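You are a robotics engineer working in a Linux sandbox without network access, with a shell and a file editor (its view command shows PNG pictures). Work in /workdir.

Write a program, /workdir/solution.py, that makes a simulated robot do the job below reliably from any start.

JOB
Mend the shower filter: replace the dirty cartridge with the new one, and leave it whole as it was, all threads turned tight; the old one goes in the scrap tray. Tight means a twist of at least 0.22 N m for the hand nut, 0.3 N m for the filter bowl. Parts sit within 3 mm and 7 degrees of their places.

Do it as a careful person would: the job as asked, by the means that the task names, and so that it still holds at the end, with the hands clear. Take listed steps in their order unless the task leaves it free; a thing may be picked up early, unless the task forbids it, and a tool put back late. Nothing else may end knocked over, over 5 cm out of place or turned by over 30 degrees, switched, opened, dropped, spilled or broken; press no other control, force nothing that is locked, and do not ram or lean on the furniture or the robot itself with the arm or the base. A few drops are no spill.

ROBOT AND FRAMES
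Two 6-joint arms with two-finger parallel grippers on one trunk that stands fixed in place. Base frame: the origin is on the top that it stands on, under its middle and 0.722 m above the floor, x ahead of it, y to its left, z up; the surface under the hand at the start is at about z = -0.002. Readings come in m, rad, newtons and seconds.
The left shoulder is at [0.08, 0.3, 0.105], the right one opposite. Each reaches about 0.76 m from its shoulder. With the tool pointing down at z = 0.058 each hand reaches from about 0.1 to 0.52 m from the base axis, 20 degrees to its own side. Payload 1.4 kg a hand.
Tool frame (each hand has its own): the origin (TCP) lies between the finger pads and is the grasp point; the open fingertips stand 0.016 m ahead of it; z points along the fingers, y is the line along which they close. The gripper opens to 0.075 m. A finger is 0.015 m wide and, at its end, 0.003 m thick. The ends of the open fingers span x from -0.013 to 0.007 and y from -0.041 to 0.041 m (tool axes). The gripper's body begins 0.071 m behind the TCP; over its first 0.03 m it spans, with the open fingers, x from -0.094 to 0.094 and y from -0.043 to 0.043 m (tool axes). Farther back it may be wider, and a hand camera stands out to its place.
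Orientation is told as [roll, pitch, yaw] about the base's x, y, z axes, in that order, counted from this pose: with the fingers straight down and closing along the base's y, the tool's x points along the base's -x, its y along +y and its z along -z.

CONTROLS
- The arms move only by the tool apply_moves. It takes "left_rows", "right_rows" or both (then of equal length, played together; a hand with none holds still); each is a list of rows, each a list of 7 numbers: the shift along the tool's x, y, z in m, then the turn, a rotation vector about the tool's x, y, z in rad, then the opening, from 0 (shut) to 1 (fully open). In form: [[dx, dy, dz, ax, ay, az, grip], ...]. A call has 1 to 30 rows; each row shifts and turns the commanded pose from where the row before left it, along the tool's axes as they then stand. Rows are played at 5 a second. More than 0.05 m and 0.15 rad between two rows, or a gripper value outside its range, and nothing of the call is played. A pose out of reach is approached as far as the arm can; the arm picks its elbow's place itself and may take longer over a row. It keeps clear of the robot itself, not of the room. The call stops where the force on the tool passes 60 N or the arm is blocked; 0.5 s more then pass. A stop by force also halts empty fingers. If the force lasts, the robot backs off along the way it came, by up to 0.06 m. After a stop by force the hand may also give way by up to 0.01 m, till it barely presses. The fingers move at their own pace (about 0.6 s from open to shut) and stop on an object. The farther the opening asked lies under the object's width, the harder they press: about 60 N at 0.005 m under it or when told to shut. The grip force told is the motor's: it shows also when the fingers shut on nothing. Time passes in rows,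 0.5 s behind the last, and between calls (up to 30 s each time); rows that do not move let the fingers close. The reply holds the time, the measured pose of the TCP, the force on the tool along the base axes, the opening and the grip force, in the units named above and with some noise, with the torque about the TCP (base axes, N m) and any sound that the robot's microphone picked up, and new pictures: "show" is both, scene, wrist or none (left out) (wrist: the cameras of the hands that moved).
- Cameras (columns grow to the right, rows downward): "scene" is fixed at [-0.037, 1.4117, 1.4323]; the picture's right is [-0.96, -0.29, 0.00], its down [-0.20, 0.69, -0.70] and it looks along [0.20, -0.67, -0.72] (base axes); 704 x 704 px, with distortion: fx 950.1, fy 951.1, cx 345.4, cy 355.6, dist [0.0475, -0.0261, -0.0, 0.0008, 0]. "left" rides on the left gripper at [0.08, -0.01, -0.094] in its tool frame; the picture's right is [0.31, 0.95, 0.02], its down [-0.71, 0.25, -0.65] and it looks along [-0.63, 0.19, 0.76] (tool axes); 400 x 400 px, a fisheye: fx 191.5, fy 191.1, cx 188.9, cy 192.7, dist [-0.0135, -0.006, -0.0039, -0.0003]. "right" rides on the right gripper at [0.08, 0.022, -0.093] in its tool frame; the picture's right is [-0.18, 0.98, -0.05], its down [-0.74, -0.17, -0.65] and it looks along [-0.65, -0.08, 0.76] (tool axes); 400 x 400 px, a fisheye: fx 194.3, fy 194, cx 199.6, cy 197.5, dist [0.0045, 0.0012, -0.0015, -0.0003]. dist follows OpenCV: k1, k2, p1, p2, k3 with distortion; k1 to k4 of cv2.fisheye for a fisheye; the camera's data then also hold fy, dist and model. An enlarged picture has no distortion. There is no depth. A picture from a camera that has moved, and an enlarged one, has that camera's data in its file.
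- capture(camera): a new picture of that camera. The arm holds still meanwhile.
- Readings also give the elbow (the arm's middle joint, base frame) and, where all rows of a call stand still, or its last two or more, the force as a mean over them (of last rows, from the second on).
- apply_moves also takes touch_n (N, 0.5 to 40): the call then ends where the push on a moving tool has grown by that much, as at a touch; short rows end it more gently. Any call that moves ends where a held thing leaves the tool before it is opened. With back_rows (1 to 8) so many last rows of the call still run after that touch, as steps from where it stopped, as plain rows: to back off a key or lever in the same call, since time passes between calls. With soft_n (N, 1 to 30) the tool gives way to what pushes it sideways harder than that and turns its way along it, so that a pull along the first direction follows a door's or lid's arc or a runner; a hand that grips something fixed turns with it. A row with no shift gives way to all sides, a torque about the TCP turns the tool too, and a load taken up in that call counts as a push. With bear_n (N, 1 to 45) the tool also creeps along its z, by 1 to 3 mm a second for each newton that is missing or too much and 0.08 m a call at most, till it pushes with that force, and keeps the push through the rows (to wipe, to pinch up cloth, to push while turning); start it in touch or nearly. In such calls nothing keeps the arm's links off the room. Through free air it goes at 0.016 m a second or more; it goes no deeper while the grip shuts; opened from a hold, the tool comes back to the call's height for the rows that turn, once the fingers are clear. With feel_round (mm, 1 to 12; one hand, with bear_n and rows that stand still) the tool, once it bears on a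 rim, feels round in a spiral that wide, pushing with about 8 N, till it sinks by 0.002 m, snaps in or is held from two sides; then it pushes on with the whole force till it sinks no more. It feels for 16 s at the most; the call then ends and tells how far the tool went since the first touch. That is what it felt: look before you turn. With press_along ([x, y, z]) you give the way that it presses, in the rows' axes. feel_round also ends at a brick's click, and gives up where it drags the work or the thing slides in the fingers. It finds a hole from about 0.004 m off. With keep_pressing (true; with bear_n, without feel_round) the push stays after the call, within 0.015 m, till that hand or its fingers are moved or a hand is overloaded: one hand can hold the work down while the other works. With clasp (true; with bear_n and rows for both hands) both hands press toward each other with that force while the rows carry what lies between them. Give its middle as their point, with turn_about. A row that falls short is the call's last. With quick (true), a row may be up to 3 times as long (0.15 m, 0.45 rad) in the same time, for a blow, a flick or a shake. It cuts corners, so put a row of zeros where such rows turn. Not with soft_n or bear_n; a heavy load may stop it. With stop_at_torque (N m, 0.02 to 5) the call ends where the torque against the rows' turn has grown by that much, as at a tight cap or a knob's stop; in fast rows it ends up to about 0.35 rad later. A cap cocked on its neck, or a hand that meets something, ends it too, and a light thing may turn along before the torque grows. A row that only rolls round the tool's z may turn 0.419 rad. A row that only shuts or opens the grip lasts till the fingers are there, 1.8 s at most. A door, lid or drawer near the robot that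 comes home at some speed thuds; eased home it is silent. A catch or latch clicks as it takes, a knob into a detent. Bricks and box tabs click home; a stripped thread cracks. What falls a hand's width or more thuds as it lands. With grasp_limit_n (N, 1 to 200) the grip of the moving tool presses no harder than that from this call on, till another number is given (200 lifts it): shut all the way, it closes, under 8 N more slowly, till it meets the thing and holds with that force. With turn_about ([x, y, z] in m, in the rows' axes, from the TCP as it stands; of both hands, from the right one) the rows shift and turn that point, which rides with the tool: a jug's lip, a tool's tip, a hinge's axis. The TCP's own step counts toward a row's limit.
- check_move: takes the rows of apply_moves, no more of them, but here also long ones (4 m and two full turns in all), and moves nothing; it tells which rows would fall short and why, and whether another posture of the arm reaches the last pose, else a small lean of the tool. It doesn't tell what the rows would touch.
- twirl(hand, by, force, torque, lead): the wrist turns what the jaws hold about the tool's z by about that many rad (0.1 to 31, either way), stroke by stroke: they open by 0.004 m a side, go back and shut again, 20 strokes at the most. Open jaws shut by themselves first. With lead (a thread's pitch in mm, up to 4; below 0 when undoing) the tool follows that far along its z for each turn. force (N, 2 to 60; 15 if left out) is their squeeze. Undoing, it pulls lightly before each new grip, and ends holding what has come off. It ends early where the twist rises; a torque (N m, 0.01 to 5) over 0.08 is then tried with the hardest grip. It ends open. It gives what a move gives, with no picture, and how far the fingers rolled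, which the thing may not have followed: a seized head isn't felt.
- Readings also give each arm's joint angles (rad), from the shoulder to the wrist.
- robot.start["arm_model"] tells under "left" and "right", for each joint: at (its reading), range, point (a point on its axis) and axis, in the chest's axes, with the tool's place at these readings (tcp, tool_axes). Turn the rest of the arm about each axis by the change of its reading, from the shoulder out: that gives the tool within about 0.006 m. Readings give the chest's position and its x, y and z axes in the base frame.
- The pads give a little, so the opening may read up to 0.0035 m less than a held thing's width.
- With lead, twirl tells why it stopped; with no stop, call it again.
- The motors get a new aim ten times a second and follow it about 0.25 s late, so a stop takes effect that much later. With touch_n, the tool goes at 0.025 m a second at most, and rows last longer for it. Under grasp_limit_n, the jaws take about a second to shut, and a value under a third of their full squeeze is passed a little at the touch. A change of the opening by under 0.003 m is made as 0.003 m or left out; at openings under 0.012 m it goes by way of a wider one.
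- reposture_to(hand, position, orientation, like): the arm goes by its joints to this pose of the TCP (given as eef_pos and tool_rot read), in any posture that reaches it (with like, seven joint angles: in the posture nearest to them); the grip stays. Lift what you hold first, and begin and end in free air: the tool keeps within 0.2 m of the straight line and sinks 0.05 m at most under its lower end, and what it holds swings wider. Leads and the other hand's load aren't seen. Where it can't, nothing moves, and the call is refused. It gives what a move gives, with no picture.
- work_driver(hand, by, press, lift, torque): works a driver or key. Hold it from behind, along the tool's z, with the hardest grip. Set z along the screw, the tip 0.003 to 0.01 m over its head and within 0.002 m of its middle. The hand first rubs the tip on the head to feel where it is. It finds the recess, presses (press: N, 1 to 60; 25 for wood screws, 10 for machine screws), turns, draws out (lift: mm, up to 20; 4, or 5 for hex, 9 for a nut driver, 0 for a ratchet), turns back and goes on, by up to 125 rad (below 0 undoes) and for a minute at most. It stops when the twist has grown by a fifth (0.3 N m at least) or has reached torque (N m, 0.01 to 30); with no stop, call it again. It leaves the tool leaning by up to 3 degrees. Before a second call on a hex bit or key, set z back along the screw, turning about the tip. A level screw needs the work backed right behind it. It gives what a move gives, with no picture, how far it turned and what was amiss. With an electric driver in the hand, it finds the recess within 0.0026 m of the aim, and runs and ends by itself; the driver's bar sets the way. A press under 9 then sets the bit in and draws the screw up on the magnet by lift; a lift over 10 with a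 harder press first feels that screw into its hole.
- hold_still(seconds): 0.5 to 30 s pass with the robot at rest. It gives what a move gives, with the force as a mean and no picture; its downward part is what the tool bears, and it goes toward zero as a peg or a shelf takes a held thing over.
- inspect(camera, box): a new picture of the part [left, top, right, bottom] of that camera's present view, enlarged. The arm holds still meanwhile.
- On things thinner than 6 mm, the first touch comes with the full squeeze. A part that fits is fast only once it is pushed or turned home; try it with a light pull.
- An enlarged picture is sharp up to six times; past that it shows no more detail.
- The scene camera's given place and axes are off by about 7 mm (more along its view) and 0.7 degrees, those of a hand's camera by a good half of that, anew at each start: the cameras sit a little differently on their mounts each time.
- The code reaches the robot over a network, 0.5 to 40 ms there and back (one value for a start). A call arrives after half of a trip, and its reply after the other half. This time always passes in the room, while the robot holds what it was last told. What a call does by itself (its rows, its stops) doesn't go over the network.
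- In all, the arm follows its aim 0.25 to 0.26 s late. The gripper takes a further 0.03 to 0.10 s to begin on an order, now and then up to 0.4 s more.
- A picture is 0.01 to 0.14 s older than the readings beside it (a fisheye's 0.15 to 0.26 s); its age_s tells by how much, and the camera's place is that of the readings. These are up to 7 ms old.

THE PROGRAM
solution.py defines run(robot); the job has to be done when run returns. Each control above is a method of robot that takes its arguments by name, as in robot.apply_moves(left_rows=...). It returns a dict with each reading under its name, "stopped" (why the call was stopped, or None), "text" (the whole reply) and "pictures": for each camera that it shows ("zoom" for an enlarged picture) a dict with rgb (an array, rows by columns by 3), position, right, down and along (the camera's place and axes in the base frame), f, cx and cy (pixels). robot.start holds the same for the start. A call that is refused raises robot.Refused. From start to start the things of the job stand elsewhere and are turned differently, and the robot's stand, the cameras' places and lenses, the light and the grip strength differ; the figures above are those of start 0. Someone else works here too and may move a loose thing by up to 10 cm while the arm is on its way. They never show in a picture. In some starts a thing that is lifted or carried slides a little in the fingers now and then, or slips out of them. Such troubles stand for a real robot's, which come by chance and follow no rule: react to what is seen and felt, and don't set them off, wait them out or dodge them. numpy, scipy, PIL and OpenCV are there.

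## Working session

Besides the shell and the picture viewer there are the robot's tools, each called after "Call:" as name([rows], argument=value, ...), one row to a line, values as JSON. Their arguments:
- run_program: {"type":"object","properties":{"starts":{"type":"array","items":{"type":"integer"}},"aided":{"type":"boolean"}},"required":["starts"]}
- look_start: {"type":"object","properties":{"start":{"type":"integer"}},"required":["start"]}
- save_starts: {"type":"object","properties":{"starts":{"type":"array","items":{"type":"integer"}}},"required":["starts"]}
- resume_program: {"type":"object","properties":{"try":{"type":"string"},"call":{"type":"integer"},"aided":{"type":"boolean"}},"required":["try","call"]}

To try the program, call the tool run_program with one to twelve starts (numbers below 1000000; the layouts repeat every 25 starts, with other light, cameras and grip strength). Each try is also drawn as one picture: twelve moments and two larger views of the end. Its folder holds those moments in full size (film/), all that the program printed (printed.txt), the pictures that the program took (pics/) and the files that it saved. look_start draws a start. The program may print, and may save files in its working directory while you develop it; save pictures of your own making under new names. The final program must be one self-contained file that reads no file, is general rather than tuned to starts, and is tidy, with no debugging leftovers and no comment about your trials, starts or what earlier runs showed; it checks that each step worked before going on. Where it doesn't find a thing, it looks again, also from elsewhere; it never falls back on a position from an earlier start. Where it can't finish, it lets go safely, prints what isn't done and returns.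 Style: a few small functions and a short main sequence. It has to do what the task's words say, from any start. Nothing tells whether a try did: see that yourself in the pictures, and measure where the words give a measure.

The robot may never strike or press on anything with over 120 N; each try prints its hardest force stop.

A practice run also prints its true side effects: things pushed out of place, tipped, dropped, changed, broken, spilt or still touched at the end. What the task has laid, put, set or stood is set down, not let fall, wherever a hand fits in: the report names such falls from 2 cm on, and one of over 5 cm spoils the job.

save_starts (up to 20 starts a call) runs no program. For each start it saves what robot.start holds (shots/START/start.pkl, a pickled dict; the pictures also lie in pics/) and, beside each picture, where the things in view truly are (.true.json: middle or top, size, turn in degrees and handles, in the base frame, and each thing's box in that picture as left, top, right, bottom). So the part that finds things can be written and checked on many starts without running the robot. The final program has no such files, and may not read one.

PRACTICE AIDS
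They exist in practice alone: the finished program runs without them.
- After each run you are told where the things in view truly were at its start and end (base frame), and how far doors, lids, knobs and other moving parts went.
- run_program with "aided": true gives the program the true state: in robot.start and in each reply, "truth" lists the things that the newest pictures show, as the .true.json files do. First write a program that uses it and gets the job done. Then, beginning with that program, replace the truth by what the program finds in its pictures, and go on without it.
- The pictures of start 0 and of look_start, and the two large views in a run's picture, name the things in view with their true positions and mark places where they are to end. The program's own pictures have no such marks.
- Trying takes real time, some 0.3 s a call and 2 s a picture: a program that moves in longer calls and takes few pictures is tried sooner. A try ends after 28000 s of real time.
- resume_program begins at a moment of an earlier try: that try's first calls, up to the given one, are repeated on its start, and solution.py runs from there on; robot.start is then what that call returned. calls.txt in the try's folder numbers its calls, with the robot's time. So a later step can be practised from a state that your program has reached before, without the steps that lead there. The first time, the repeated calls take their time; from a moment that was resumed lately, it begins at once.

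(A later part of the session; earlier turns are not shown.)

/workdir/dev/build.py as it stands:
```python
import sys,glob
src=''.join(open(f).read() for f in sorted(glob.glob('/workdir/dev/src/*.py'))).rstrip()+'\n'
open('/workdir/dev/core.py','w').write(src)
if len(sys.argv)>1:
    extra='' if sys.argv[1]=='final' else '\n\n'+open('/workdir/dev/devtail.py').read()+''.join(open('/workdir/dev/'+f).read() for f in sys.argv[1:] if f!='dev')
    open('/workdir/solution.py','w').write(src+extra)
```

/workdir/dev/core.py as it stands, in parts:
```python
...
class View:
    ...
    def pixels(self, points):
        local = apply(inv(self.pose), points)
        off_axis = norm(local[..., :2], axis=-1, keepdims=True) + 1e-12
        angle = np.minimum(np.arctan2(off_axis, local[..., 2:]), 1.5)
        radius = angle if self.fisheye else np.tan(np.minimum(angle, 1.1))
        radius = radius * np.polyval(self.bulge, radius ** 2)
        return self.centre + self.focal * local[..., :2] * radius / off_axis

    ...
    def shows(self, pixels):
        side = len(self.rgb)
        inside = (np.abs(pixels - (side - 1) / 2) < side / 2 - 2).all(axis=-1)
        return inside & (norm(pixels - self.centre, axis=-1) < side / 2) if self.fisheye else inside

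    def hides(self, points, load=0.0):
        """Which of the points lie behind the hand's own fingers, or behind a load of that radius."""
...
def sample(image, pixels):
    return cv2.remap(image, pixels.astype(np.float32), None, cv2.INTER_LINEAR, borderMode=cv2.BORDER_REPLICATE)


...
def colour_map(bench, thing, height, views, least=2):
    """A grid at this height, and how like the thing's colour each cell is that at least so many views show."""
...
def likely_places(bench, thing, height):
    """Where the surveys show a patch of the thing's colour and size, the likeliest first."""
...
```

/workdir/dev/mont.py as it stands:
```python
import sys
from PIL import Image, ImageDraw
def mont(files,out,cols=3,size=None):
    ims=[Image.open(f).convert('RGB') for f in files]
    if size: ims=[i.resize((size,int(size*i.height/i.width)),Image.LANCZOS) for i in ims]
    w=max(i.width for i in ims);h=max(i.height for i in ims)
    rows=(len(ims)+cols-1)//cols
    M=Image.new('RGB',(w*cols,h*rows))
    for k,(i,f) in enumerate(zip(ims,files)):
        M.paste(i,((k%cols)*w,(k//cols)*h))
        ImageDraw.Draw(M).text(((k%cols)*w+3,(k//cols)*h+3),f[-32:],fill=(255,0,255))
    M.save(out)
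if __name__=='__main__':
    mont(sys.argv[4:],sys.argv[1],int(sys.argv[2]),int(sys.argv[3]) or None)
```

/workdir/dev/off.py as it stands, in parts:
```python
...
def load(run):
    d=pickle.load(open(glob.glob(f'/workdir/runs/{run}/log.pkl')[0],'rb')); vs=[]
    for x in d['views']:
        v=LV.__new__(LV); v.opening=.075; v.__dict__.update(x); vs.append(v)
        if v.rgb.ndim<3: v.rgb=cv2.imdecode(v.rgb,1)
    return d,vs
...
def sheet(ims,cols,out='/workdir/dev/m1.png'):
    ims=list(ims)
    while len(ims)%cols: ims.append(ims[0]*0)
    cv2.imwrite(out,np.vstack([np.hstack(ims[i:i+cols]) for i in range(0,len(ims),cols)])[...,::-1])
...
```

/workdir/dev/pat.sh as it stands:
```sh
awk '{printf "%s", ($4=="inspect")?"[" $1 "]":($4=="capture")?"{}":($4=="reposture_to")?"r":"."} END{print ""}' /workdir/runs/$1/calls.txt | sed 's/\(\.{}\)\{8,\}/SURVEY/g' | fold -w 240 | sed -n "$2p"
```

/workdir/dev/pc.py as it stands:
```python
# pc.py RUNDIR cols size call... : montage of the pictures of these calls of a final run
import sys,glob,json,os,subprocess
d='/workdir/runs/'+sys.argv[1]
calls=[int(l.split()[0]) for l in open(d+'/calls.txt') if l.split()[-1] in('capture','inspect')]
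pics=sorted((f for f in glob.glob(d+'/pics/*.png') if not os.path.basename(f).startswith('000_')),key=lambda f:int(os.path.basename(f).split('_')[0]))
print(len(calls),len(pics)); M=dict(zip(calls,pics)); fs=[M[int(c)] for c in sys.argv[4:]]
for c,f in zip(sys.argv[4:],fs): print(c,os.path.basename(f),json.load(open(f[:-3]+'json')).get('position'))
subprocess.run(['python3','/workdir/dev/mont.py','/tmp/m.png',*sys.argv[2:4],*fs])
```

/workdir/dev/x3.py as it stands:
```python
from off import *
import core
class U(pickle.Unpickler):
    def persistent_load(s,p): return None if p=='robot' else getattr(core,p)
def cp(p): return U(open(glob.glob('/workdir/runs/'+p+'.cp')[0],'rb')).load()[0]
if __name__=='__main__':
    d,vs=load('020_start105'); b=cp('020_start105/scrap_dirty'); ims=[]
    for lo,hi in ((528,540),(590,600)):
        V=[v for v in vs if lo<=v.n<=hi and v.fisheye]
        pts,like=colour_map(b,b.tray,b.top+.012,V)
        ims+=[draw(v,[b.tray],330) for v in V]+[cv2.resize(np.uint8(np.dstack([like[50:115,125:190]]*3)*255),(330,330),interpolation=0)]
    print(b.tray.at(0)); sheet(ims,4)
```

View /tmp/m1.png

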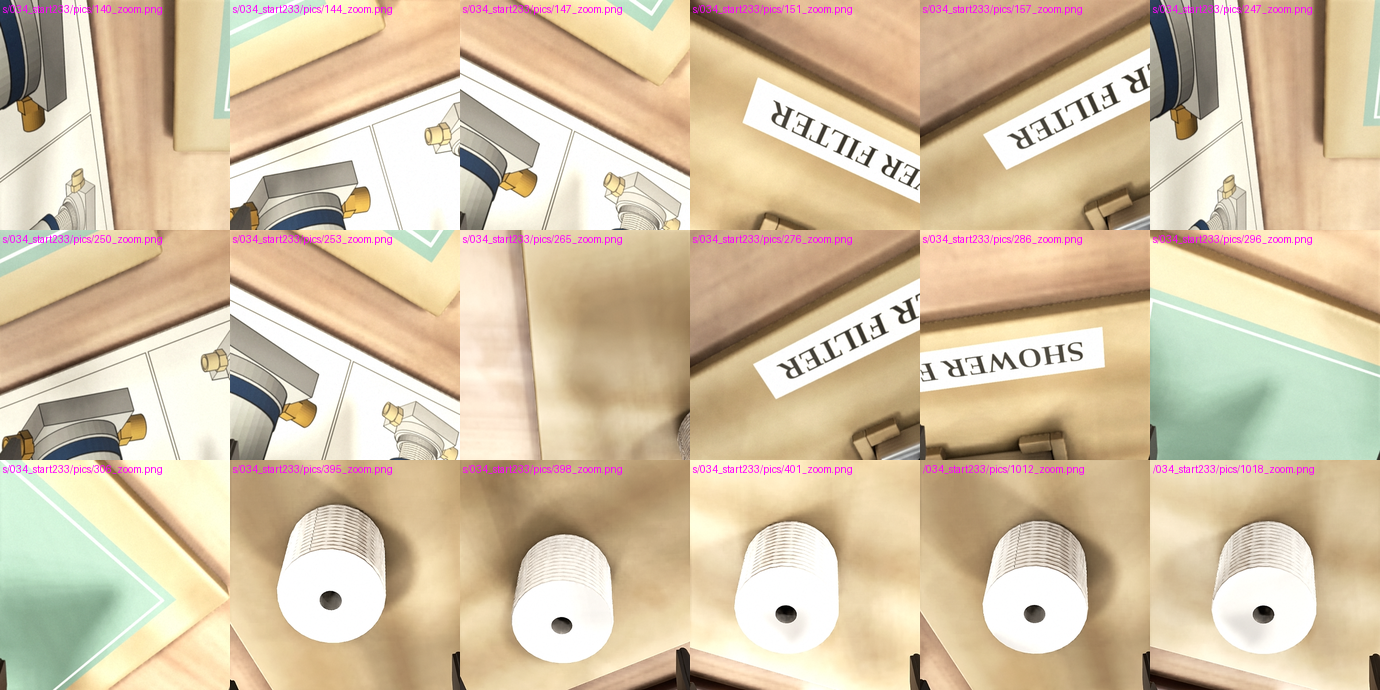

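View /tmp/m.png

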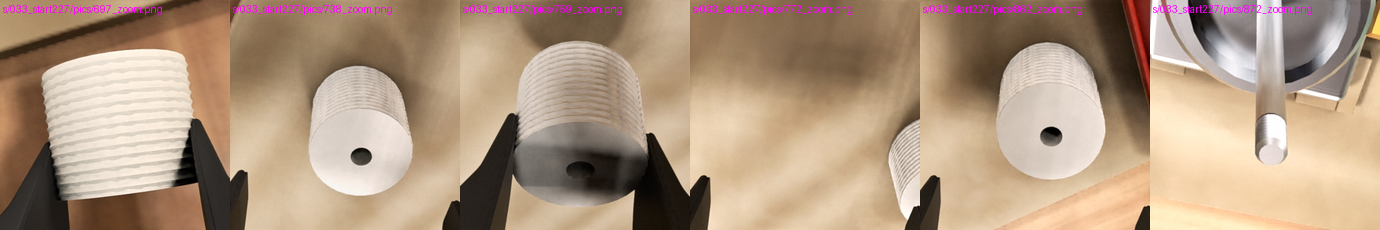

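```bash
cd /workdir/dev
ls *.py | tr '\n' ' '; cat off.py; cat e9.py; grep -l likely_places *.py; cat ed.py
```

```text
ba0.py bl.py build.py core.py core_old.py devtail.py e1.py e10.py e11.py e12.py e13.py e14.py e2.py e3.py e4.py e5.py e6.py e7.py e8.py e9.py ed.py final_v1.py final_v2.py fit0.py fit1.py fr0.py h1.py lib0.py mont.py off.py p1.py p10.py p11.py p12.py p13.py p14.py p15.py p16.py p17.py p18.py p2.py p3.py p4.py p5.py p6.py p7.py p8.py p9.py pc.py px.py st.py t1.py t2.py t3.py t4.py tcal.py v1.py v10.py v11.py v2.py v3.py v4.py v5.py v6.py v7.py v8.py v9.py w1.py w2.py w3.py w4.py w5.py w6.py w7.py w8.py x1.py x10.py x11.py x12.py x13.py x14.py x15.py x16.py x17.py x2.py x3.py x4.py x5.py x6.py x7.py x8.py x9.py # offline helpers
import pickle,sys,os,glob,json,time
sys.path.insert(0,'/workdir/dev')
from core import *
np.set_printoptions(suppress=True, linewidth=200, precision=4)
class LV(View):
    def __getattr__(v,n):
        if n not in('shades','slopes'): raise AttributeError(n)
        v.shades=cv2.GaussianBlur(v.rgb/np.float32(255),(0,0),.6); v.slopes=np.gradient(v.shades,axis=(1,0)); return v.__dict__[n]
def load(run):
    d=pickle.load(open(glob.glob(f'/workdir/runs/{run}/log.pkl')[0],'rb')); vs=[]
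    for x in d['views']:
        v=LV.__new__(LV); v.opening=.075; v.__dict__.update(x); vs.append(v)
        if v.rgb.ndim<3: v.rgb=cv2.imdecode(v.rgb,1)
    return d,vs
def draw(v,things=(),size=600,col=(255,0,255),img=None):
    k=size/len(v.rgb); im=cv2.resize(v.rgb,(size,size),interpolation=cv2.INTER_CUBIC) if img is None else img
    for t in things:
        p,_=t.outline(v.pose[:3,3]); h=v.hides(p)
        for q,hh in zip((v.pixels(p)+.5)*k-.5,h): cv2.circle(im,(int(q[0]*16),int(q[1]*16)),20,(255,255,0) if hh else col,-1,cv2.LINE_AA,4)
    return im
def sheet(ims,cols,out='/workdir/dev/m1.png'):
    ims=list(ims)
    while len(ims)%cols: ims.append(ims[0]*0)
    cv2.imwrite(out,np.vstack([np.hstack(ims[i:i+cols]) for i in range(0,len(ims),cols)])[...,::-1])
class FR:
    def __init__(s,start): s.start=start
def replay(d,side='left'):
    """per call: cmd joints, measured joints, joint torques"""
    arm=Arm(FR(d['log'][0][2]),side); cmd=arm.read_pose; out=[]; q=arm.motors
    for i,(n,k,o) in enumerate(d['log']):
        if n=='apply_moves' and side+'_rows' in k:
            for r in k[side+'_rows']:
                cmd=cmd@frame(r[:3],turn(r[3:6])); q=arm.joints_for(cmd,q)
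            arm.note(o,[q]); J=arm.chain(arm.motors)[1]
            out.append((i,q,arm.motors,J.T@np.r_[arm.reading('ft_force'),arm.reading('ft_torque')],len(k[side+'_rows'])))
    return out
def scatter(xs,ys,size=300,lim=None,title=''):
    im=np.full((size,size,3),255,np.uint8); xs=np.array(xs);ys=np.array(ys)
    lx,ly=lim or (np.abs(xs).max()*1.05,np.abs(ys).max()*1.05)
    cv2.line(im,(size//2,0),(size//2,size),(200,200,200));cv2.line(im,(0,size//2),(size,size//2),(200,200,200));cv2.rectangle(im,(0,0),(size-1,size-1),(0,0,0))
    for x,y in zip(xs,ys): cv2.circle(im,(int(size/2*(1+x/lx)),int(size/2*(1-y/ly))),2,(200,0,0),-1)
    cv2.putText(im,f'{title} x{lx:.3g} y{ly:.3g}',(3,12),0,.4,(0,0,0)); return im
def profile(views,pose,rmax=.04,z0=-.01,z1=.13,step=.0002,scale=1.,near=True):
    """mean edge strength for circles (r,z) round the axis + silhouettes (left half: colour of the tangent plane)"""
    R,Z=np.meshgrid(np.arange(step,rmax,step),np.arange(z1,z0,-step)); acc=0;n=1e-9
    for v in views:
        for a in np.arange(0,6.28,.15):
            P=apply(pose,scale*(R[...,None]*heading(a)+Z[...,None]*UP)); px=v.pixels(P); al=unit(v.pixels(P+1e-4*(pose[:3,:3]@heading(a+np.pi/2)))-px)
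            r,d=(sample(s,px) for s in v.slopes); c=norm(r*al[...,1:]-d*al[...,:1],axis=-1); k=norm(r*al[...,:1]+d*al[...,1:],axis=-1); ok=v.shows(px)
            acc=acc+ok*c**2/(c**2+20*k**2+.04**2); n=n+1
    e=acc/n; e=cv2.applyColorMap((255*e/e.max()).astype(np.uint8),cv2.COLORMAP_INFERNO)[...,::-1].copy()
    cols=[]
    for v in views[:1]:
        eye=apply(inv(pose),v.pose[:3,3])/scale
        for sg in (1,-1):
            a=bearing(eye)+sg*np.arccos(np.minimum(R/norm(eye[:2]),1)); P=apply(pose,scale*np.dstack([R*np.cos(a),R*np.sin(a),Z])); cols.append(sample(v.rgb,v.pixels(P)))
    im=np.hstack([e]+cols); W=R.shape[1]
    for z in np.arange(np.ceil(z0*100)/100,z1,.01): y=min(int((z1-z)/step),len(im)-1); cv2.line(im,(0,y),(8,y),(0,255,255)); cv2.putText(im,str(round(z*1e3)),(10,y+4),0,.4,(0,255,255)); im[y,::5]=(0,255,255)
    for k in range(3):
        for r in np.arange(.01,rmax-1e-6,.01): im[::5,k*W+int(round(r/step))-1]=(0,255,255)
    from scipy.ndimage import maximum_filter
    e=acc/n; pk=np.argwhere((e==maximum_filter(e,7))&(e>.45*e.max())); pk=sorted(pk,key=lambda p:-e[tuple(p)])[:10]
    return im,[(round(R[tuple(p)]*1e3,1).item(),round(Z[tuple(p)]*1e3,1).item(),round(e[tuple(p)],2).item()) for p in pk]
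def fits(d,name=None,who=None): return [(n,w,Thing(**b),Thing(**a),vi,args,k,sh) for n,w,b,a,vi,args,k,sh in d['fits'] if (name is None or name in b['name']) and (who is None or w==who)]

def joints_log(d,side='left'):
    arm=Arm(FR(d['log'][0][2]),side); cmd=arm.read_pose; q=arm.motors; out={}
    for i,(n,k,o) in enumerate(d['log']):
        if n=='reposture_to' and k['hand']==side:
            cmd=frame(k['position'],Rotation.from_euler('xyz',k['orientation']).as_matrix()@FINGERS_DOWN); q=arm.joints_for(cmd,q)
        elif n=='apply_moves' and side+'_rows' in k:
            for r in k[side+'_rows']: cmd=cmd@frame(r[:3],turn(r[3:6])); q=arm.joints_for(cmd,q)
        else: continue
        arm.note(o,[q]); J=arm.chain(arm.motors)[1]
        out[i]=dict(q=q,m=arm.motors,cmd=cmd,pose=arm.read_pose,tau=J.T@np.r_[arm.reading('ft_force'),arm.reading('ft_torque')],J=J,o=o,k=k)
    return out
@dev
def run(robot):
    bench=Bench(robot); look_over(bench); save(bench,'looked'); print('tray',bench.tray.at(0),robot.tr('scrap tray'))
core.py
core_old.py
e11.py
final_v1.py
final_v2.py
p14.py
v11.py
v8.py
w4.py
import re,glob
def sub(old,new,count=1):
    hits=[f for f in sorted(glob.glob('/workdir/dev/src/*.py')) if old in open(f).read()]
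    assert len(hits)==1,(old,hits)
    s=open(hits[0]).read(); assert count==0 or s.count(old)==count,(old,s.count(old))
    open(hits[0],'w').write(s.replace(old,new))
def func(name,new):
    """replace a top-level function by new text (may hold several functions, or none)"""
    for f in sorted(glob.glob('/workdir/dev/src/*.py')):
        s=open(f).read(); m=re.search(r'^def %s\(.*?(?=^\S|\Z)'%name,s,re.S|re.M)
        if m:
            open(f,'w').write(s[:m.start()]+(new.strip('\n')+'\n\n\n' if new.strip() else '')+s[m.end():]); return
    raise KeyError(name)
```

```bash
cd /workdir/dev; cat w4.py v11.py; python3 build.py e9.py; tail -4 ../solution.py
```

```text
from w3 import *
for run in RUNS:
    d,vs,b,T=setup(run)
    if 'service board' not in T: continue
    B=T['service board']; s=max(B['size'])/.775; top=B['centre'][2]+.006; yaw=np.radians(B['yaw']+90)
    true=np.r_[B['centre'][:2],top]+turn(UP*yaw)@[0,.27*s,0]
    w=min(b.arms,key=lambda a:apart(np.array(T['filter head']['centre']),a.base)); b.mat.scale=s; t=time.time()
    P=likely_places(b,b.mat,top); k=apart(P,true).argmin(); out=[]
    for j,p in enumerate(P[:max(k+1,2)]):
        guess=b.mat.placed(p)
        trials=[guess.placed(p+[dx,0,0],turn(UP*a)) for a in(-.2,0,.2) for dx in (-.02,0,.02)]
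        views=min(b.arms,key=lambda a:apart(p,a.base)).views
        sh,best=best_fit(trials,views,(.007,.007,.004),(.01,.01,.06))
        out.append(f'{((p-true)*1e3)[:2].round(0)} {sh:.2f} {((best.at(0)-true)*1e3).round(0)} {np.degrees(bearing(best.pose[:3,0])-yaw):.1f}' if j==k else f'false {sh:.2f}')
    print(run[-3:],out,round(time.time()-t),flush=True)
from off import *
out={}
for r in (100,105,109,114,103,107):
    d,vs=load(f'017_start{r}'); b=Bench(FR(d['log'][0][2])); T=d['extra']['T']
    b.arms[0].views=vs[:19]; b.arms[1].views=vs[19:38]; t=time.time()
    for a in b.arms: find_mount(a)
    ok=calibrate(b.arms); print(r,ok,round(time.time()-t),*[(a.errors[[0,1,2,3,7,8,9,10,18,19,20]]*1e3).round(0) for a in b.arms])
    for v in vs[38:]:
        a=b.arms[v.side=='left']; v.tool=a.true_pose(v.motors,v.slack); v.pose=v.tool@a.camera_mount()
    s=T['service board']['size'][0]/.775; b.mat.scale=b.new.scale=s
    p=likely_places(b,b.mat,.006)[0]; sh,m=best_fit([b.mat.placed(p,turn(UP*a)) for a in (-.3,-.15,0,.15,.3)],vs[:38],.005,(.01,.01,.06)); b.mat.pose=m.pose
    print('  mat',round(sh,2),round(m.scale/s,3),np.degrees(m.tilt[:2]).round(1),end=' ')
    p=likely_places(b,b.bowl,.138)[0]
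    for a in b.arms:
        g=b.bowl.placed(at_height(p,.098)); g.scale=s; sh=fit(g,a.views,.008,(.05,.05,0),.0); print(a.side,round(sh,2),((g.at(.5)-T['filter bowl']['centre'])*1e3).round(1),end=' ')
    P=likely_places(b,b.new,b.top+.018); print((apply(inv(m.pose),g.at(0))/s*1e3).round(1),[((q-T['new cartridge']['centre'])*1e3)[:2].round().tolist() for q in P[:2]])
    out[r]=(P[0],s,[vs[k] for k in fits(d,'new')[0][4]],T['new cartridge'])
pickle.dump(out,open('/tmp/new.pkl','wb'))
job=run; run=dev(job)
@dev
def run(robot):
    bench=Bench(robot); look_over(bench); save(bench,'looked'); print('tray',bench.tray.at(0),robot.tr('scrap tray'))
```

Call:
run_program(starts=[233,300,302,303,304,305,307,308,310,311], aided=true)

```text
start 233: the program ran to its end; ended at 273 s after 134 calls; force stops 0; side effects: none; picture: runs/036_start233/film.png
truly, at the start (base frame, m): new cartridge middle [0.243, -0.299, 0.02], turned -102.0 degrees; spacer disc middle [0.346, 0.126, 0.074], turned -104.0 degrees; carbon block middle [0.346, 0.126, 0.093], turned -104.0 degrees; hand nut middle [0.346, 0.126, 0.114], turned -104.0 degrees; filter bowl middle [0.346, 0.126, 0.092], turned 97.0 degrees; dirty cartridge middle [0.346, 0.126, 0.052], turned -104.0 degrees; scrap tray top [0.411, -0.014, 0.006], turned 174.0 degrees; folded yellow t-shirt middle [0.516, -0.359, 0.026], turned 78.0 degrees; folded red t-shirt middle [0.507, -0.349, 0.005], turned 75.0 degrees; linen tray middle [0.51, -0.355, -0.004], turned 76.0 degrees; filter head middle [0.346, 0.126, 0.06], turned -104.0 degrees; filter leaflet middle [0.654, 0.346, 0.123], turned -104.0 degrees; blue dish middle [0.414, -0.524, -0.001], turned 72.0 degrees; teal t-shirt middle [0.551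, -0.1, 0.023], its own corners (two of the hem, then the upper outer ends) [[0.628, -0.109, -0.008], [0.566, -0.112, -0.008], [0.55, -0.006, -0.008], [0.597, -0.183, -0.008]], the middle of its top edge [0.482, -0.046, -0.003], 20% lying open; service board middle [0.328, 0.052, 0.0], turned -104.0 degrees; scrap tray middle [0.411, -0.014, 0.013], turned 174.0 degrees
truly, at the end (base frame, m): new cartridge middle [0.243, -0.299, 0.02], turned -102.0 degrees; spacer disc middle [0.346, 0.126, 0.074], turned -104.0 degrees; carbon block middle [0.346, 0.126, 0.093], turned -104.0 degrees; filter bowl middle [0.346, 0.126, 0.092], turned 97.0 degrees; dirty cartridge middle [0.346, 0.126, 0.052], turned -104.0 degrees; scrap tray top [0.411, -0.014, 0.006], turned 174.0 degrees; folded yellow t-shirt middle [0.516, -0.359, 0.026], turned 78.0 degrees; folded red t-shirt middle [0.507, -0.349, 0.005], turned 75.0 degrees; linen tray middle [0.51, -0.355, -0.004], turned 76.0 degrees; blue dish middle [0.414, -0.524, -0.001], turned 72.0 degrees; scrap tray middle [0.411, -0.014, 0.013], turned 174.0 degrees; teal t-shirt middle [0.551, -0.1, 0.023], its own corners (two of the hem, then the upper outer ends) [[0.628, -0.109, -0.008], [0.566, -0.112, -0.008], [0.55, -0.006, -0.008], [0.597, -0.183, -0.008]], the middle of its top edge [0.482, -0.046, -0.003], 20% lying open; service board middle [0.328, 0.052, 0.0], turned -104.0 degrees; filter head middle [0.346, 0.126, 0.06], turned -104.0 degrees

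start 300: the program ran to its end; ended at 249 s after 130 calls; force stops 0; side effects: none; picture: runs/036_start300/film.png
truly, at the start (base frame, m): new cartridge middle [0.192, -0.25, 0.017], turned -27.0 degrees; spacer disc middle [0.327, 0.222, 0.08], turned -98.0 degrees; carbon block middle [0.328, 0.222, 0.099], turned -98.0 degrees; filter bowl middle [0.327, 0.222, 0.098], turned 90.0 degrees; dirty cartridge middle [0.327, 0.222, 0.058], turned -98.0 degrees; scrap tray top [0.338, 0.013, 0.013], turned 37.0 degrees; filter head middle [0.327, 0.222, 0.066], turned -101.0 degrees; folded yellow t-shirt middle [0.521, -0.239, 0.034], turned 81.0 degrees; blue dish middle [0.43, -0.41, 0.006], turned 72.0 degrees; folded red t-shirt middle [0.512, -0.23, 0.013], turned 78.0 degrees; linen tray middle [0.515, -0.235, 0.004], turned 79.0 degrees; cedar block middle [0.527, 0.19, 0.009], turned 69.0 degrees; service board middle [0.312, 0.15, 0.007], turned -101.0 degrees; filter leaflet middle [0.617, 0.476, 0.13], turned -105.0 degrees; scrap tray middle [0.338, 0.013, 0.019], turned 37.0 degrees; teal t-shirt middle [0.542, 0.022, 0.03], its own corners (two of the hem, then the upper outer ends) [[0.62, 0.017, -0.001], [0.558, 0.011, -0.001], [0.536, 0.115, -0.001], [0.593, -0.059, -0.001]], the middle of its top edge [0.471, 0.072, 0.004], 20% lying open
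truly, at the end (base frame, m): new cartridge middle [0.192, -0.25, 0.017], turned -27.0 degrees; spacer disc middle [0.327, 0.222, 0.08], turned -98.0 degrees; carbon block middle [0.328, 0.222, 0.099], turned -98.0 degrees; hand nut middle [0.327, 0.222, 0.119], turned -101.0 degrees; filter bowl middle [0.327, 0.222, 0.098], turned 90.0 degrees; dirty cartridge middle [0.327, 0.222, 0.058], turned -98.0 degrees; scrap tray top [0.338, 0.013, 0.013], turned 37.0 degrees; scrap tray middle [0.338, 0.013, 0.019], turned 37.0 degrees; folded yellow t-shirt middle [0.521, -0.239, 0.034], turned 81.0 degrees; folded red t-shirt middle [0.512, -0.23, 0.013], turned 78.0 degrees; blue dish middle [0.43, -0.41, 0.006], turned 72.0 degrees; linen tray middle [0.515, -0.235, 0.004], turned 79.0 degrees; teal t-shirt middle [0.542, 0.022, 0.03], its own corners (two of the hem, then the upper outer ends) [[0.62, 0.017, -0.001], [0.558, 0.011, -0.001], [0.536, 0.115, -0.001], [0.593, -0.059, -0.001]], the middle of its top edge [0.471, 0.072, 0.004], 20% lying open; service board middle [0.312, 0.15, 0.007], turned -101.0 degrees; filter head middle [0.327, 0.222, 0.066], turned -101.0 degrees

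start 302: the program ran to its end; ended at 227 s after 122 calls; force stops 0; side effects: none; picture: runs/036_start302/film.png
truly, at the start (base frame, m): new cartridge middle [0.316, -0.159, 0.022], turned -15.0 degrees; spacer disc middle [0.262, 0.341, 0.085], turned -81.0 degrees; carbon block middle [0.262, 0.341, 0.105], turned -81.0 degrees; filter bowl middle [0.262, 0.341, 0.104], turned 174.0 degrees; dirty cartridge middle [0.262, 0.341, 0.062], turned -81.0 degrees; scrap tray top [0.333, 0.206, 0.014], turned -178.0 degrees; filter head middle [0.262, 0.341, 0.07], turned -82.0 degrees; service board middle [0.273, 0.262, 0.007], turned -82.0 degrees; scrap tray middle [0.333, 0.206, 0.021], turned -178.0 degrees; blue dish middle [0.608, -0.23, 0.007], turned 93.0 degrees; cedar block middle [0.51, 0.38, 0.009], turned 71.0 degrees; teal t-shirt middle [0.536, 0.203, 0.03], its own corners (two of the hem, then the upper outer ends) [[0.612, 0.223, 0.0], [0.555, 0.198, 0.0], [0.501, 0.29, -0.001], [0.61, 0.142, -0.001]], the middle of its top edge [0.453, 0.227, 0.004], 20% lying open; folded yellow t-shirt middle [0.599, -0.051, 0.035], turned 99.0 degrees; folded red t-shirt middle [0.587, -0.045, 0.014], turned 97.0 degrees; linen tray middle [0.592, -0.049, 0.005], turned 98.0 degrees; filter leaflet middle [0.467, 0.655, 0.131], turned -82.0 degrees
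truly, at the end (base frame, m): new cartridge middle [0.316, -0.159, 0.022], turned -15.0 degrees; spacer disc middle [0.262, 0.341, 0.085], turned -81.0 degrees; carbon block middle [0.262, 0.341, 0.105], turned -81.0 degrees; hand nut middle [0.262, 0.341, 0.127], turned -82.0 degrees; filter bowl middle [0.262, 0.341, 0.104], turned 174.0 degrees; dirty cartridge middle [0.262, 0.341, 0.062], turned -81.0 degrees; scrap tray top [0.333, 0.206, 0.014], turned -178.0 degrees; filter head middle [0.262, 0.341, 0.07], turned -82.0 degrees; folded red t-shirt middle [0.587, -0.045, 0.014], turned 97.0 degrees; folded yellow t-shirt middle [0.599, -0.051, 0.035], turned 99.0 degrees; linen tray middle [0.592, -0.049, 0.005], turned 98.0 degrees; blue dish middle [0.608, -0.23, 0.007], turned 93.0 degrees; filter leaflet middle [0.467, 0.655, 0.131], turned -82.0 degrees; scrap tray middle [0.333, 0.206, 0.021], turned -178.0 degrees; service board middle [0.273, 0.262, 0.007], turned -82.0 degrees; teal t-shirt middle [0.536, 0.203, 0.03], its own corners (two of the hem, then the upper outer ends) [[0.612, 0.223, 0.0], [0.555, 0.198, 0.0], [0.501, 0.29, -0.001], [0.61, 0.142, -0.001]], the middle of its top edge [0.453, 0.227, 0.004], 20% lying open

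start 303: the program ran to its end; ended at 231 s after 121 calls; force stops 0; side effects: none; picture: runs/036_start303/film.png
truly, at the start (base frame, m): new cartridge middle [0.341, -0.523, 0.021], turned -95.0 degrees; spacer disc middle [0.277, -0.136, 0.078], turned -81.0 degrees; carbon block middle [0.277, -0.136, 0.099], turned -81.0 degrees; hand nut middle [0.277, -0.136, 0.12], turned -81.0 degrees; filter bowl middle [0.277, -0.136, 0.096], turned -81.0 degrees; dirty cartridge middle [0.277, -0.136, 0.055], turned -81.0 degrees; scrap tray top [0.354, -0.35, 0.006], turned -64.0 degrees; scrap tray middle [0.354, -0.35, 0.013], turned -64.0 degrees; service board middle [0.29, -0.214, 0.0], turned -81.0 degrees; teal t-shirt middle [0.554, -0.268, 0.023], its own corners (two of the hem, then the upper outer ends) [[0.629, -0.246, -0.008], [0.573, -0.273, -0.008], [0.517, -0.182, -0.008], [0.629, -0.327, -0.008]], the middle of its top edge [0.47, -0.245, -0.003], 20% lying open; filter leaflet middle [0.483, 0.182, 0.123], turned -82.0 degrees; filter head middle [0.277, -0.136, 0.063], turned -81.0 degrees; cedar block middle [0.575, -0.072, 0.001], turned 142.0 degrees; folded red t-shirt middle [0.607, -0.511, 0.014], turned 99.0 degrees; folded yellow t-shirt middle [0.633, -0.516, 0.041], turned 101.0 degrees; linen tray middle [0.615, -0.519, -0.003], turned 99.0 degrees
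truly, at the end (base frame, m): new cartridge middle [0.341, -0.523, 0.021], turned -95.0 degrees; spacer disc middle [0.277, -0.136, 0.078], turned -81.0 degrees; carbon block middle [0.277, -0.136, 0.099], turned -81.0 degrees; hand nut middle [0.277, -0.136, 0.12], turned -81.0 degrees; filter bowl middle [0.277, -0.136, 0.096], turned -81.0 degrees; dirty cartridge middle [0.277, -0.136, 0.055], turned -81.0 degrees; scrap tray top [0.354, -0.35, 0.006], turned -64.0 degrees; scrap tray middle [0.354, -0.35, 0.013], turned -64.0 degrees; folded red t-shirt middle [0.607, -0.511, 0.014], turned 99.0 degrees; linen tray middle [0.615, -0.519, -0.003], turned 99.0 degrees; folded yellow t-shirt middle [0.633, -0.516, 0.041], turned 101.0 degrees; service board middle [0.29, -0.214, 0.0], turned -81.0 degrees; teal t-shirt middle [0.554, -0.268, 0.023], its own corners (two of the hem, then the upper outer ends) [[0.629, -0.246, -0.008], [0.573, -0.273, -0.008], [0.517, -0.182, -0.008], [0.629, -0.327, -0.008]], the middle of its top edge [0.47, -0.245, -0.003], 20% lying open; blue dish middle [0.661, -0.699, 0.0], turned 89.0 degrees; filter head middle [0.277, -0.136, 0.063], turned -81.0 degrees

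start 304: the program ran to its end; ended at 228 s after 121 calls; force stops 0; side effects: none; picture: runs/036_start304/film.png
truly, at the start (base frame, m): new cartridge middle [0.181, -0.209, 0.017], turned 121.0 degrees; spacer disc middle [0.338, 0.244, 0.075], turned -101.0 degrees; carbon block middle [0.338, 0.244, 0.094], turned -101.0 degrees; filter bowl middle [0.337, 0.244, 0.092], turned -101.0 degrees; dirty cartridge middle [0.338, 0.244, 0.053], turned -101.0 degrees; scrap tray top [0.374, 0.106, 0.007], turned -99.0 degrees; filter head middle [0.337, 0.244, 0.061], turned -101.0 degrees; folded yellow t-shirt middle [0.526, -0.233, 0.029], turned 80.0 degrees; blue dish middle [0.459, -0.412, 0.002], turned 78.0 degrees; folded red t-shirt middle [0.517, -0.224, 0.007], turned 77.0 degrees; linen tray middle [0.52, -0.228, -0.001], turned 79.0 degrees; service board middle [0.321, 0.17, 0.001], turned -101.0 degrees; scrap tray middle [0.374, 0.106, 0.014], turned -99.0 degrees; cedar block middle [0.588, 0.202, 0.003], turned 113.0 degrees; filter leaflet middle [0.622, 0.483, 0.125], turned -101.0 degrees; teal t-shirt middle [0.55, 0.028, 0.025], its own corners (two of the hem, then the upper outer ends) [[0.628, 0.022, -0.006], [0.566, 0.017, -0.006], [0.545, 0.122, -0.006], [0.6, -0.054, -0.006]], the middle of its top edge [0.479, 0.078, -0.001], 20% lying open
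truly, at the end (base frame, m): new cartridge middle [0.181, -0.209, 0.017], turned 121.0 degrees; spacer disc middle [0.338, 0.244, 0.075], turned -101.0 degrees; carbon block middle [0.338, 0.244, 0.094], turned -101.0 degrees; hand nut middle [0.337, 0.244, 0.117], turned 180.0 degrees; filter bowl middle [0.337, 0.244, 0.092], turned -101.0 degrees; dirty cartridge middle [0.338, 0.244, 0.053], turned -101.0 degrees; scrap tray top [0.374, 0.106, 0.007], turned -99.0 degrees; folded red t-shirt middle [0.517, -0.224, 0.007], turned 77.0 degrees; folded yellow t-shirt middle [0.526, -0.233, 0.029], turned 80.0 degrees; linen tray middle [0.52, -0.228, -0.001], turned 79.0 degrees; scrap tray middle [0.374, 0.106, 0.014], turned -99.0 degrees; blue dish middle [0.459, -0.412, 0.002], turned 78.0 degrees; service board middle [0.321, 0.17, 0.001], turned -101.0 degrees; teal t-shirt middle [0.55, 0.028, 0.025], its own corners (two of the hem, then the upper outer ends) [[0.628, 0.022, -0.006], [0.566, 0.017, -0.006], [0.545, 0.122, -0.006], [0.6, -0.054, -0.006]], the middle of its top edge [0.479, 0.078, -0.001], 20% lying open; filter head middle [0.337, 0.244, 0.061], turned -101.0 degrees

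start 305: the program ran to its end; ended at 243 s after 123 calls; force stops 0; side effects: none; picture: runs/036_start305/film.png
truly, at the start (base frame, m): new cartridge middle [0.152, -0.122, 0.017], turned 148.0 degrees; spacer disc middle [0.36, 0.169, 0.085], turned -101.0 degrees; carbon block middle [0.36, 0.169, 0.105], turned -101.0 degrees; filter bowl middle [0.36, 0.169, 0.105], turned -105.0 degrees; dirty cartridge middle [0.36, 0.169, 0.062], turned -101.0 degrees; scrap tray top [0.4, -0.001, 0.015], turned -98.0 degrees; filter head middle [0.36, 0.169, 0.07], turned -101.0 degrees; folded yellow t-shirt middle [0.551, -0.31, 0.035], turned 80.0 degrees; folded red t-shirt middle [0.542, -0.301, 0.014], turned 77.0 degrees; linen tray middle [0.545, -0.306, 0.005], turned 79.0 degrees; cedar block middle [0.544, 0.158, 0.022], turned 82.0 degrees; blue dish middle [0.482, -0.471, 0.008], turned 79.0 degrees; service board middle [0.345, 0.093, 0.008], turned -101.0 degrees; filter leaflet middle [0.666, 0.398, 0.131], turned -102.0 degrees; scrap tray middle [0.4, -0.001, 0.022], turned -98.0 degrees; teal t-shirt middle [0.574, -0.049, 0.031], its own corners (two of the hem, then the upper outer ends) [[0.652, -0.055, 0.0], [0.59, -0.06, 0.0], [0.569, 0.044, 0.0], [0.624, -0.131, 0.0]], the middle of its top edge [0.503, 0.001, 0.005], 20% lying open
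truly, at the end (base frame, m): new cartridge middle [0.152, -0.122, 0.017], turned 148.0 degrees; spacer disc middle [0.36, 0.169, 0.085], turned -101.0 degrees; carbon block middle [0.36, 0.169, 0.105], turned -101.0 degrees; filter bowl middle [0.36, 0.169, 0.105], turned -105.0 degrees; dirty cartridge middle [0.36, 0.169, 0.062], turned -101.0 degrees; scrap tray top [0.4, -0.001, 0.015], turned -98.0 degrees; scrap tray middle [0.4, -0.001, 0.022], turned -98.0 degrees; service board middle [0.345, 0.093, 0.008], turned -101.0 degrees; filter head middle [0.36, 0.169, 0.07], turned -101.0 degrees; blue dish middle [0.482, -0.471, 0.008], turned 79.0 degrees; teal t-shirt middle [0.574, -0.049, 0.031], its own corners (two of the hem, then the upper outer ends) [[0.652, -0.055, 0.0], [0.59, -0.06, 0.0], [0.569, 0.044, 0.0], [0.624, -0.131, 0.0]], the middle of its top edge [0.503, 0.001, 0.005], 20% lying open; folded red t-shirt middle [0.542, -0.301, 0.014], turned 77.0 degrees; linen tray middle [0.545, -0.306, 0.005], turned 79.0 degrees; folded yellow t-shirt middle [0.551, -0.31, 0.035], turned 80.0 degrees

start 307: the program ran to its end; ended at 227 s after 120 calls; force stops 0; side effects: none; picture: runs/036_start307/film.png
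truly, at the start (base frame, m): new cartridge middle [0.208, -0.228, 0.024], turned -79.0 degrees; spacer disc middle [0.333, 0.208, 0.078], turned -104.0 degrees; carbon block middle [0.333, 0.208, 0.097], turned -104.0 degrees; filter bowl middle [0.333, 0.208, 0.096], turned 167.0 degrees; dirty cartridge middle [0.333, 0.208, 0.056], turned -104.0 degrees; folded yellow t-shirt middle [0.505, -0.276, 0.036], turned 78.0 degrees; filter head middle [0.333, 0.208, 0.063], turned -104.0 degrees; folded red t-shirt middle [0.495, -0.266, 0.013], turned 75.0 degrees; linen tray middle [0.498, -0.271, 0.0], turned 76.0 degrees; blue dish middle [0.407, -0.427, 0.004], turned 77.0 degrees; service board middle [0.316, 0.135, 0.003], turned -104.0 degrees; scrap tray middle [0.33, 0.073, 0.017], turned 75.0 degrees; cedar block middle [0.562, 0.135, 0.005], turned 131.0 degrees; filter leaflet middle [0.625, 0.433, 0.127], turned -105.0 degrees; teal t-shirt middle [0.538, -0.016, 0.027], its own corners (two of the hem, then the upper outer ends) [[0.616, -0.025, -0.004], [0.554, -0.028, -0.004], [0.537, 0.078, -0.004], [0.585, -0.099, -0.004]], the middle of its top edge [0.47, 0.037, 0.001], 20% lying open
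truly, at the end (base frame, m): new cartridge middle [0.208, -0.228, 0.024], turned -79.0 degrees; spacer disc middle [0.333, 0.208, 0.078], turned -104.0 degrees; carbon block middle [0.333, 0.208, 0.097], turned -104.0 degrees; hand nut middle [0.333, 0.208, 0.119], turned -38.0 degrees; filter bowl middle [0.333, 0.208, 0.096], turned 167.0 degrees; dirty cartridge middle [0.333, 0.208, 0.056], turned -104.0 degrees; scrap tray top [0.33, 0.073, 0.01], turned 75.0 degrees; folded red t-shirt middle [0.495, -0.266, 0.013], turned 75.0 degrees; folded yellow t-shirt middle [0.505, -0.276, 0.036], turned 78.0 degrees; linen tray middle [0.498, -0.271, 0.0], turned 76.0 degrees; blue dish middle [0.407, -0.427, 0.004], turned 77.0 degrees; scrap tray middle [0.33, 0.073, 0.017], turned 75.0 degrees; teal t-shirt middle [0.538, -0.016, 0.027], its own corners (two of the hem, then the upper outer ends) [[0.616, -0.025, -0.004], [0.554, -0.028, -0.004], [0.537, 0.078, -0.004], [0.585, -0.099, -0.004]], the middle of its top edge [0.47, 0.037, 0.001], 20% lying open; service board middle [0.316, 0.135, 0.003], turned -104.0 degrees; filter head middle [0.333, 0.208, 0.063], turned -104.0 degrees

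start 308: the program ran to its end; ended at 271 s after 134 calls; force stops 0; side effects: none; picture: runs/036_start308/film.png
truly, at the start (base frame, m): new cartridge middle [0.243, -0.299, 0.02], turned -102.0 degrees; spacer disc middle [0.346, 0.126, 0.074], turned -104.0 degrees; carbon block middle [0.346, 0.126, 0.093], turned -104.0 degrees; hand nut middle [0.346, 0.126, 0.114], turned -104.0 degrees; filter bowl middle [0.346, 0.126, 0.092], turned 97.0 degrees; dirty cartridge middle [0.346, 0.126, 0.052], turned -104.0 degrees; scrap tray top [0.411, -0.014, 0.006], turned 174.0 degrees; folded yellow t-shirt middle [0.516, -0.359, 0.026], turned 78.0 degrees; folded red t-shirt middle [0.507, -0.349, 0.005], turned 75.0 degrees; linen tray middle [0.51, -0.355, -0.004], turned 76.0 degrees; filter head middle [0.346, 0.126, 0.06], turned -104.0 degrees; filter leaflet middle [0.654, 0.346, 0.123], turned -104.0 degrees; blue dish middle [0.414, -0.524, -0.001], turned 72.0 degrees; teal t-shirt middle [0.551, -0.1, 0.023], its own corners (two of the hem, then the upper outer ends) [[0.628, -0.109, -0.008], [0.566, -0.112, -0.008], [0.55, -0.006, -0.008], [0.597, -0.183, -0.008]], the middle of its top edge [0.482, -0.046, -0.003], 20% lying open; service board middle [0.328, 0.052, 0.0], turned -104.0 degrees; scrap tray middle [0.411, -0.014, 0.013], turned 174.0 degrees
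truly, at the end (base frame, m): new cartridge middle [0.243, -0.299, 0.02], turned -102.0 degrees; spacer disc middle [0.346, 0.126, 0.074], turned -104.0 degrees; carbon block middle [0.346, 0.126, 0.093], turned -104.0 degrees; hand nut middle [0.346, 0.126, 0.114], turned -104.0 degrees; filter bowl middle [0.346, 0.126, 0.092], turned 97.0 degrees; dirty cartridge middle [0.346, 0.126, 0.052], turned -104.0 degrees; scrap tray top [0.411, -0.014, 0.006], turned 174.0 degrees; folded yellow t-shirt middle [0.516, -0.359, 0.026], turned 78.0 degrees; folded red t-shirt middle [0.507, -0.349, 0.005], turned 75.0 degrees; linen tray middle [0.51, -0.355, -0.004], turned 76.0 degrees; blue dish middle [0.414, -0.524, -0.001], turned 72.0 degrees; scrap tray middle [0.411, -0.014, 0.013], turned 174.0 degrees; teal t-shirt middle [0.551, -0.1, 0.023], its own corners (two of the hem, then the upper outer ends) [[0.628, -0.109, -0.008], [0.566, -0.112, -0.008], [0.55, -0.006, -0.008], [0.597, -0.183, -0.008]], the middle of its top edge [0.482, -0.046, -0.003], 20% lying open; service board middle [0.328, 0.052, 0.0], turned -104.0 degrees; filter head middle [0.346, 0.126, 0.06], turned -104.0 degrees

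start 310: the program ran to its end; ended at 230 s after 121 calls; force stops 0; side effects: none; picture: runs/036_start310/film.png
truly, at the start (base frame, m): new cartridge middle [0.385, -0.506, 0.026], turned -147.0 degrees; spacer disc middle [0.282, -0.11, 0.08], turned -76.0 degrees; carbon block middle [0.282, -0.11, 0.1], turned -76.0 degrees; filter bowl middle [0.282, -0.11, 0.098], turned -76.0 degrees; dirty cartridge middle [0.282, -0.11, 0.058], turned -76.0 degrees; scrap tray top [0.363, -0.35, 0.012], turned 79.0 degrees; scrap tray middle [0.363, -0.35, 0.02], turned 79.0 degrees; filter leaflet middle [0.458, 0.229, 0.129], turned -74.0 degrees; service board middle [0.3, -0.184, 0.006], turned -76.0 degrees; teal t-shirt middle [0.568, -0.215, 0.029], its own corners (two of the hem, then the upper outer ends) [[0.641, -0.187, -0.002], [0.587, -0.218, -0.002], [0.524, -0.132, -0.002], [0.648, -0.267, -0.002]], the middle of its top edge [0.482, -0.199, 0.003], 20% lying open; filter head middle [0.282, -0.11, 0.066], turned -76.0 degrees; cedar block middle [0.475, -0.068, 0.008], turned 96.0 degrees; folded yellow t-shirt middle [0.634, -0.474, 0.048], turned 116.0 degrees; folded red t-shirt middle [0.649, -0.462, 0.023], turned 109.0 degrees; linen tray middle [0.65, -0.459, 0.003], turned 104.0 degrees
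truly, at the end (base frame, m): new cartridge middle [0.385, -0.506, 0.026], turned -147.0 degrees; spacer disc middle [0.282, -0.11, 0.08], turned -76.0 degrees; carbon block middle [0.282, -0.11, 0.1], turned -76.0 degrees; filter bowl middle [0.282, -0.11, 0.098], turned -76.0 degrees; dirty cartridge middle [0.282, -0.11, 0.058], turned -76.0 degrees; scrap tray top [0.363, -0.35, 0.012], turned 79.0 degrees; scrap tray middle [0.363, -0.35, 0.02], turned 79.0 degrees; folded yellow t-shirt middle [0.634, -0.474, 0.048], turned 116.0 degrees; folded red t-shirt middle [0.649, -0.462, 0.023], turned 109.0 degrees; linen tray middle [0.65, -0.459, 0.003], turned 104.0 degrees; blue dish middle [0.688, -0.633, 0.006], turned 105.0 degrees; teal t-shirt middle [0.568, -0.215, 0.029], its own corners (two of the hem, then the upper outer ends) [[0.641, -0.187, -0.002], [0.587, -0.218, -0.002], [0.524, -0.132, -0.002], [0.648, -0.267, -0.002]], the middle of its top edge [0.482, -0.199, 0.003], 20% lying open; service board middle [0.3, -0.184, 0.006], turned -76.0 degrees; filter head middle [0.282, -0.11, 0.066], turned -76.0 degrees; filter leaflet middle [0.458, 0.229, 0.129], turned -74.0 degrees

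start 311: the program ran to its end; ended at 227 s after 121 calls; force stops 0; side effects: none; picture: runs/036_start311/film.png
truly, at the start (base frame, m): new cartridge middle [0.228, -0.238, 0.021], turned 179.0 degrees; spacer disc middle [0.271, 0.126, 0.076], turned -83.0 degrees; carbon block middle [0.271, 0.126, 0.095], turned -83.0 degrees; hand nut middle [0.271, 0.126, 0.116], turned 16.0 degrees; filter bowl middle [0.271, 0.126, 0.093], turned -32.0 degrees; dirty cartridge middle [0.271, 0.126, 0.054], turned -83.0 degrees; scrap tray top [0.369, -0.171, 0.008], turned -169.0 degrees; scrap tray middle [0.369, -0.171, 0.015], turned -169.0 degrees; filter leaflet middle [0.48, 0.445, 0.125], turned -82.0 degrees; cedar block middle [0.53, 0.167, 0.003], turned 97.0 degrees; folded yellow t-shirt middle [0.606, -0.25, 0.031], turned 104.0 degrees; folded red t-shirt middle [0.593, -0.263, 0.01], turned 97.0 degrees; filter head middle [0.271, 0.126, 0.061], turned -83.0 degrees; linen tray middle [0.597, -0.263, -0.002], turned 97.0 degrees; blue dish middle [0.538, -0.462, 0.002], turned 97.0 degrees; service board middle [0.281, 0.051, 0.001], turned -83.0 degrees
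truly, at the end (base frame, m): new cartridge middle [0.228, -0.238, 0.021], turned 179.0 degrees; spacer disc middle [0.271, 0.126, 0.076], turned -83.0 degrees; carbon block middle [0.271, 0.126, 0.095], turned -83.0 degrees; hand nut middle [0.271, 0.126, 0.116], turned 16.0 degrees; filter bowl middle [0.271, 0.126, 0.093], turned -32.0 degrees; dirty cartridge middle [0.271, 0.126, 0.054], turned -83.0 degrees; scrap tray top [0.369, -0.171, 0.008], turned -169.0 degrees; scrap tray middle [0.369, -0.171, 0.015], turned -169.0 degrees; service board middle [0.281, 0.051, 0.001], turned -83.0 degrees; filter leaflet middle [0.48, 0.445, 0.125], turned -82.0 degrees; folded red t-shirt middle [0.593, -0.263, 0.01], turned 97.0 degrees; folded yellow t-shirt middle [0.606, -0.25, 0.031], turned 104.0 degrees; linen tray middle [0.597, -0.263, -0.002], turned 97.0 degrees; filter head middle [0.271, 0.126, 0.061], turned -83.0 degrees; teal t-shirt middle [0.543, -0.011, 0.024], its own corners (two of the hem, then the upper outer ends) [[0.619, 0.008, -0.006], [0.561, -0.016, -0.006], [0.508, 0.076, -0.007], [0.616, -0.072, -0.007]], the middle of its top edge [0.46, 0.014, -0.002], 20% lying open; blue dish middle [0.538, -0.462, 0.002], turned 97.0 degrees
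```

```bash
cd /workdir/dev; cat > x18.py <<'E'
# collects small benches (first surveys) with truth into /tmp/B
from x3 import *
os.makedirs('/tmp/B',exist_ok=True)
for f in sorted(glob.glob('/workdir/runs/*/looked.cp')+glob.glob('/workdir/runs/02[1249]*/seat_filter.cp')+glob.glob('/workdir/runs/020*/seat_filter.cp')):
    run=f.split('/')[-2]; o='/tmp/B/'+run.split('start')[1]+'.pkl'
    if run<'020': continue
    try:
        b=cp(run+'/'+os.path.basename(f)[:-3]); d=pickle.load(open(os.path.dirname(f)+'/log.pkl','rb'))
    except Exception as e: print(run,e); continue
    T={}
    for n,k,r in d['log'][:135]:
        for t in r.get('truth',[]):
            if 'centre' in t: T.setdefault(t['name'],t)
    for a in b.arms:
        for v in a.views+[a.lens]: v.slopes=None
    pickle.dump((b,T),open(o,'wb')); del d
print(sorted(os.listdir('/tmp/B')))
E
python3 x18.py; cat > x19.py <<'E'
from off import *
import core
def B(s):
    b,T=pickle.load(open(f'/tmp/B/{s}.pkl','rb'))
    for a in b.arms:
        for v in a.views: v.shades=cv2.GaussianBlur(v.rgb/np.float32(255),(0,0),.6)
    return b,T
ALL=sorted(f[:-4] for f in os.listdir('/tmp/B'))
if __name__=='__main__':
    ims=[]
    for s in ('233','308','300'):
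        b,T=B(s); row=[]
        for a in b.arms:
            pts,like=colour_map(b,b.new,b.top+.018,a.views); tot=cnt=0
            for v in a.views:
                px=v.pixels(pts); seen=v.shows(px)&(norm(pts-v.pose[:3,3],axis=-1)<.5); seen[seen]=~v.hides(pts[seen],.032); tot=tot+seen[...,None]*sample(v.shades,px); cnt=cnt+seen
            ims+=[np.uint8(255*tot/np.maximum(cnt,1)[...,None]),np.uint8(np.dstack([like]*3)*255)]
    sheet([cv2.resize(i,None,fx=2,fy=2) for i in ims],2)
E
python3 x19.py
```

```text
022_start112 Ran out of input
['103.pkl', '105.pkl', '109.pkl', '110.pkl', '112.pkl', '114.pkl', '115.pkl', '116.pkl', '119.pkl', '125.pkl', '127.pkl', '133.pkl', '134.pkl', '136.pkl', '141.pkl', '142.pkl', '143.pkl', '148.pkl', '233.pkl', '300.pkl', '302.pkl', '303.pkl', '304.pkl', '305.pkl', '307.pkl', '308.pkl', '310.pkl', '311.pkl']
```

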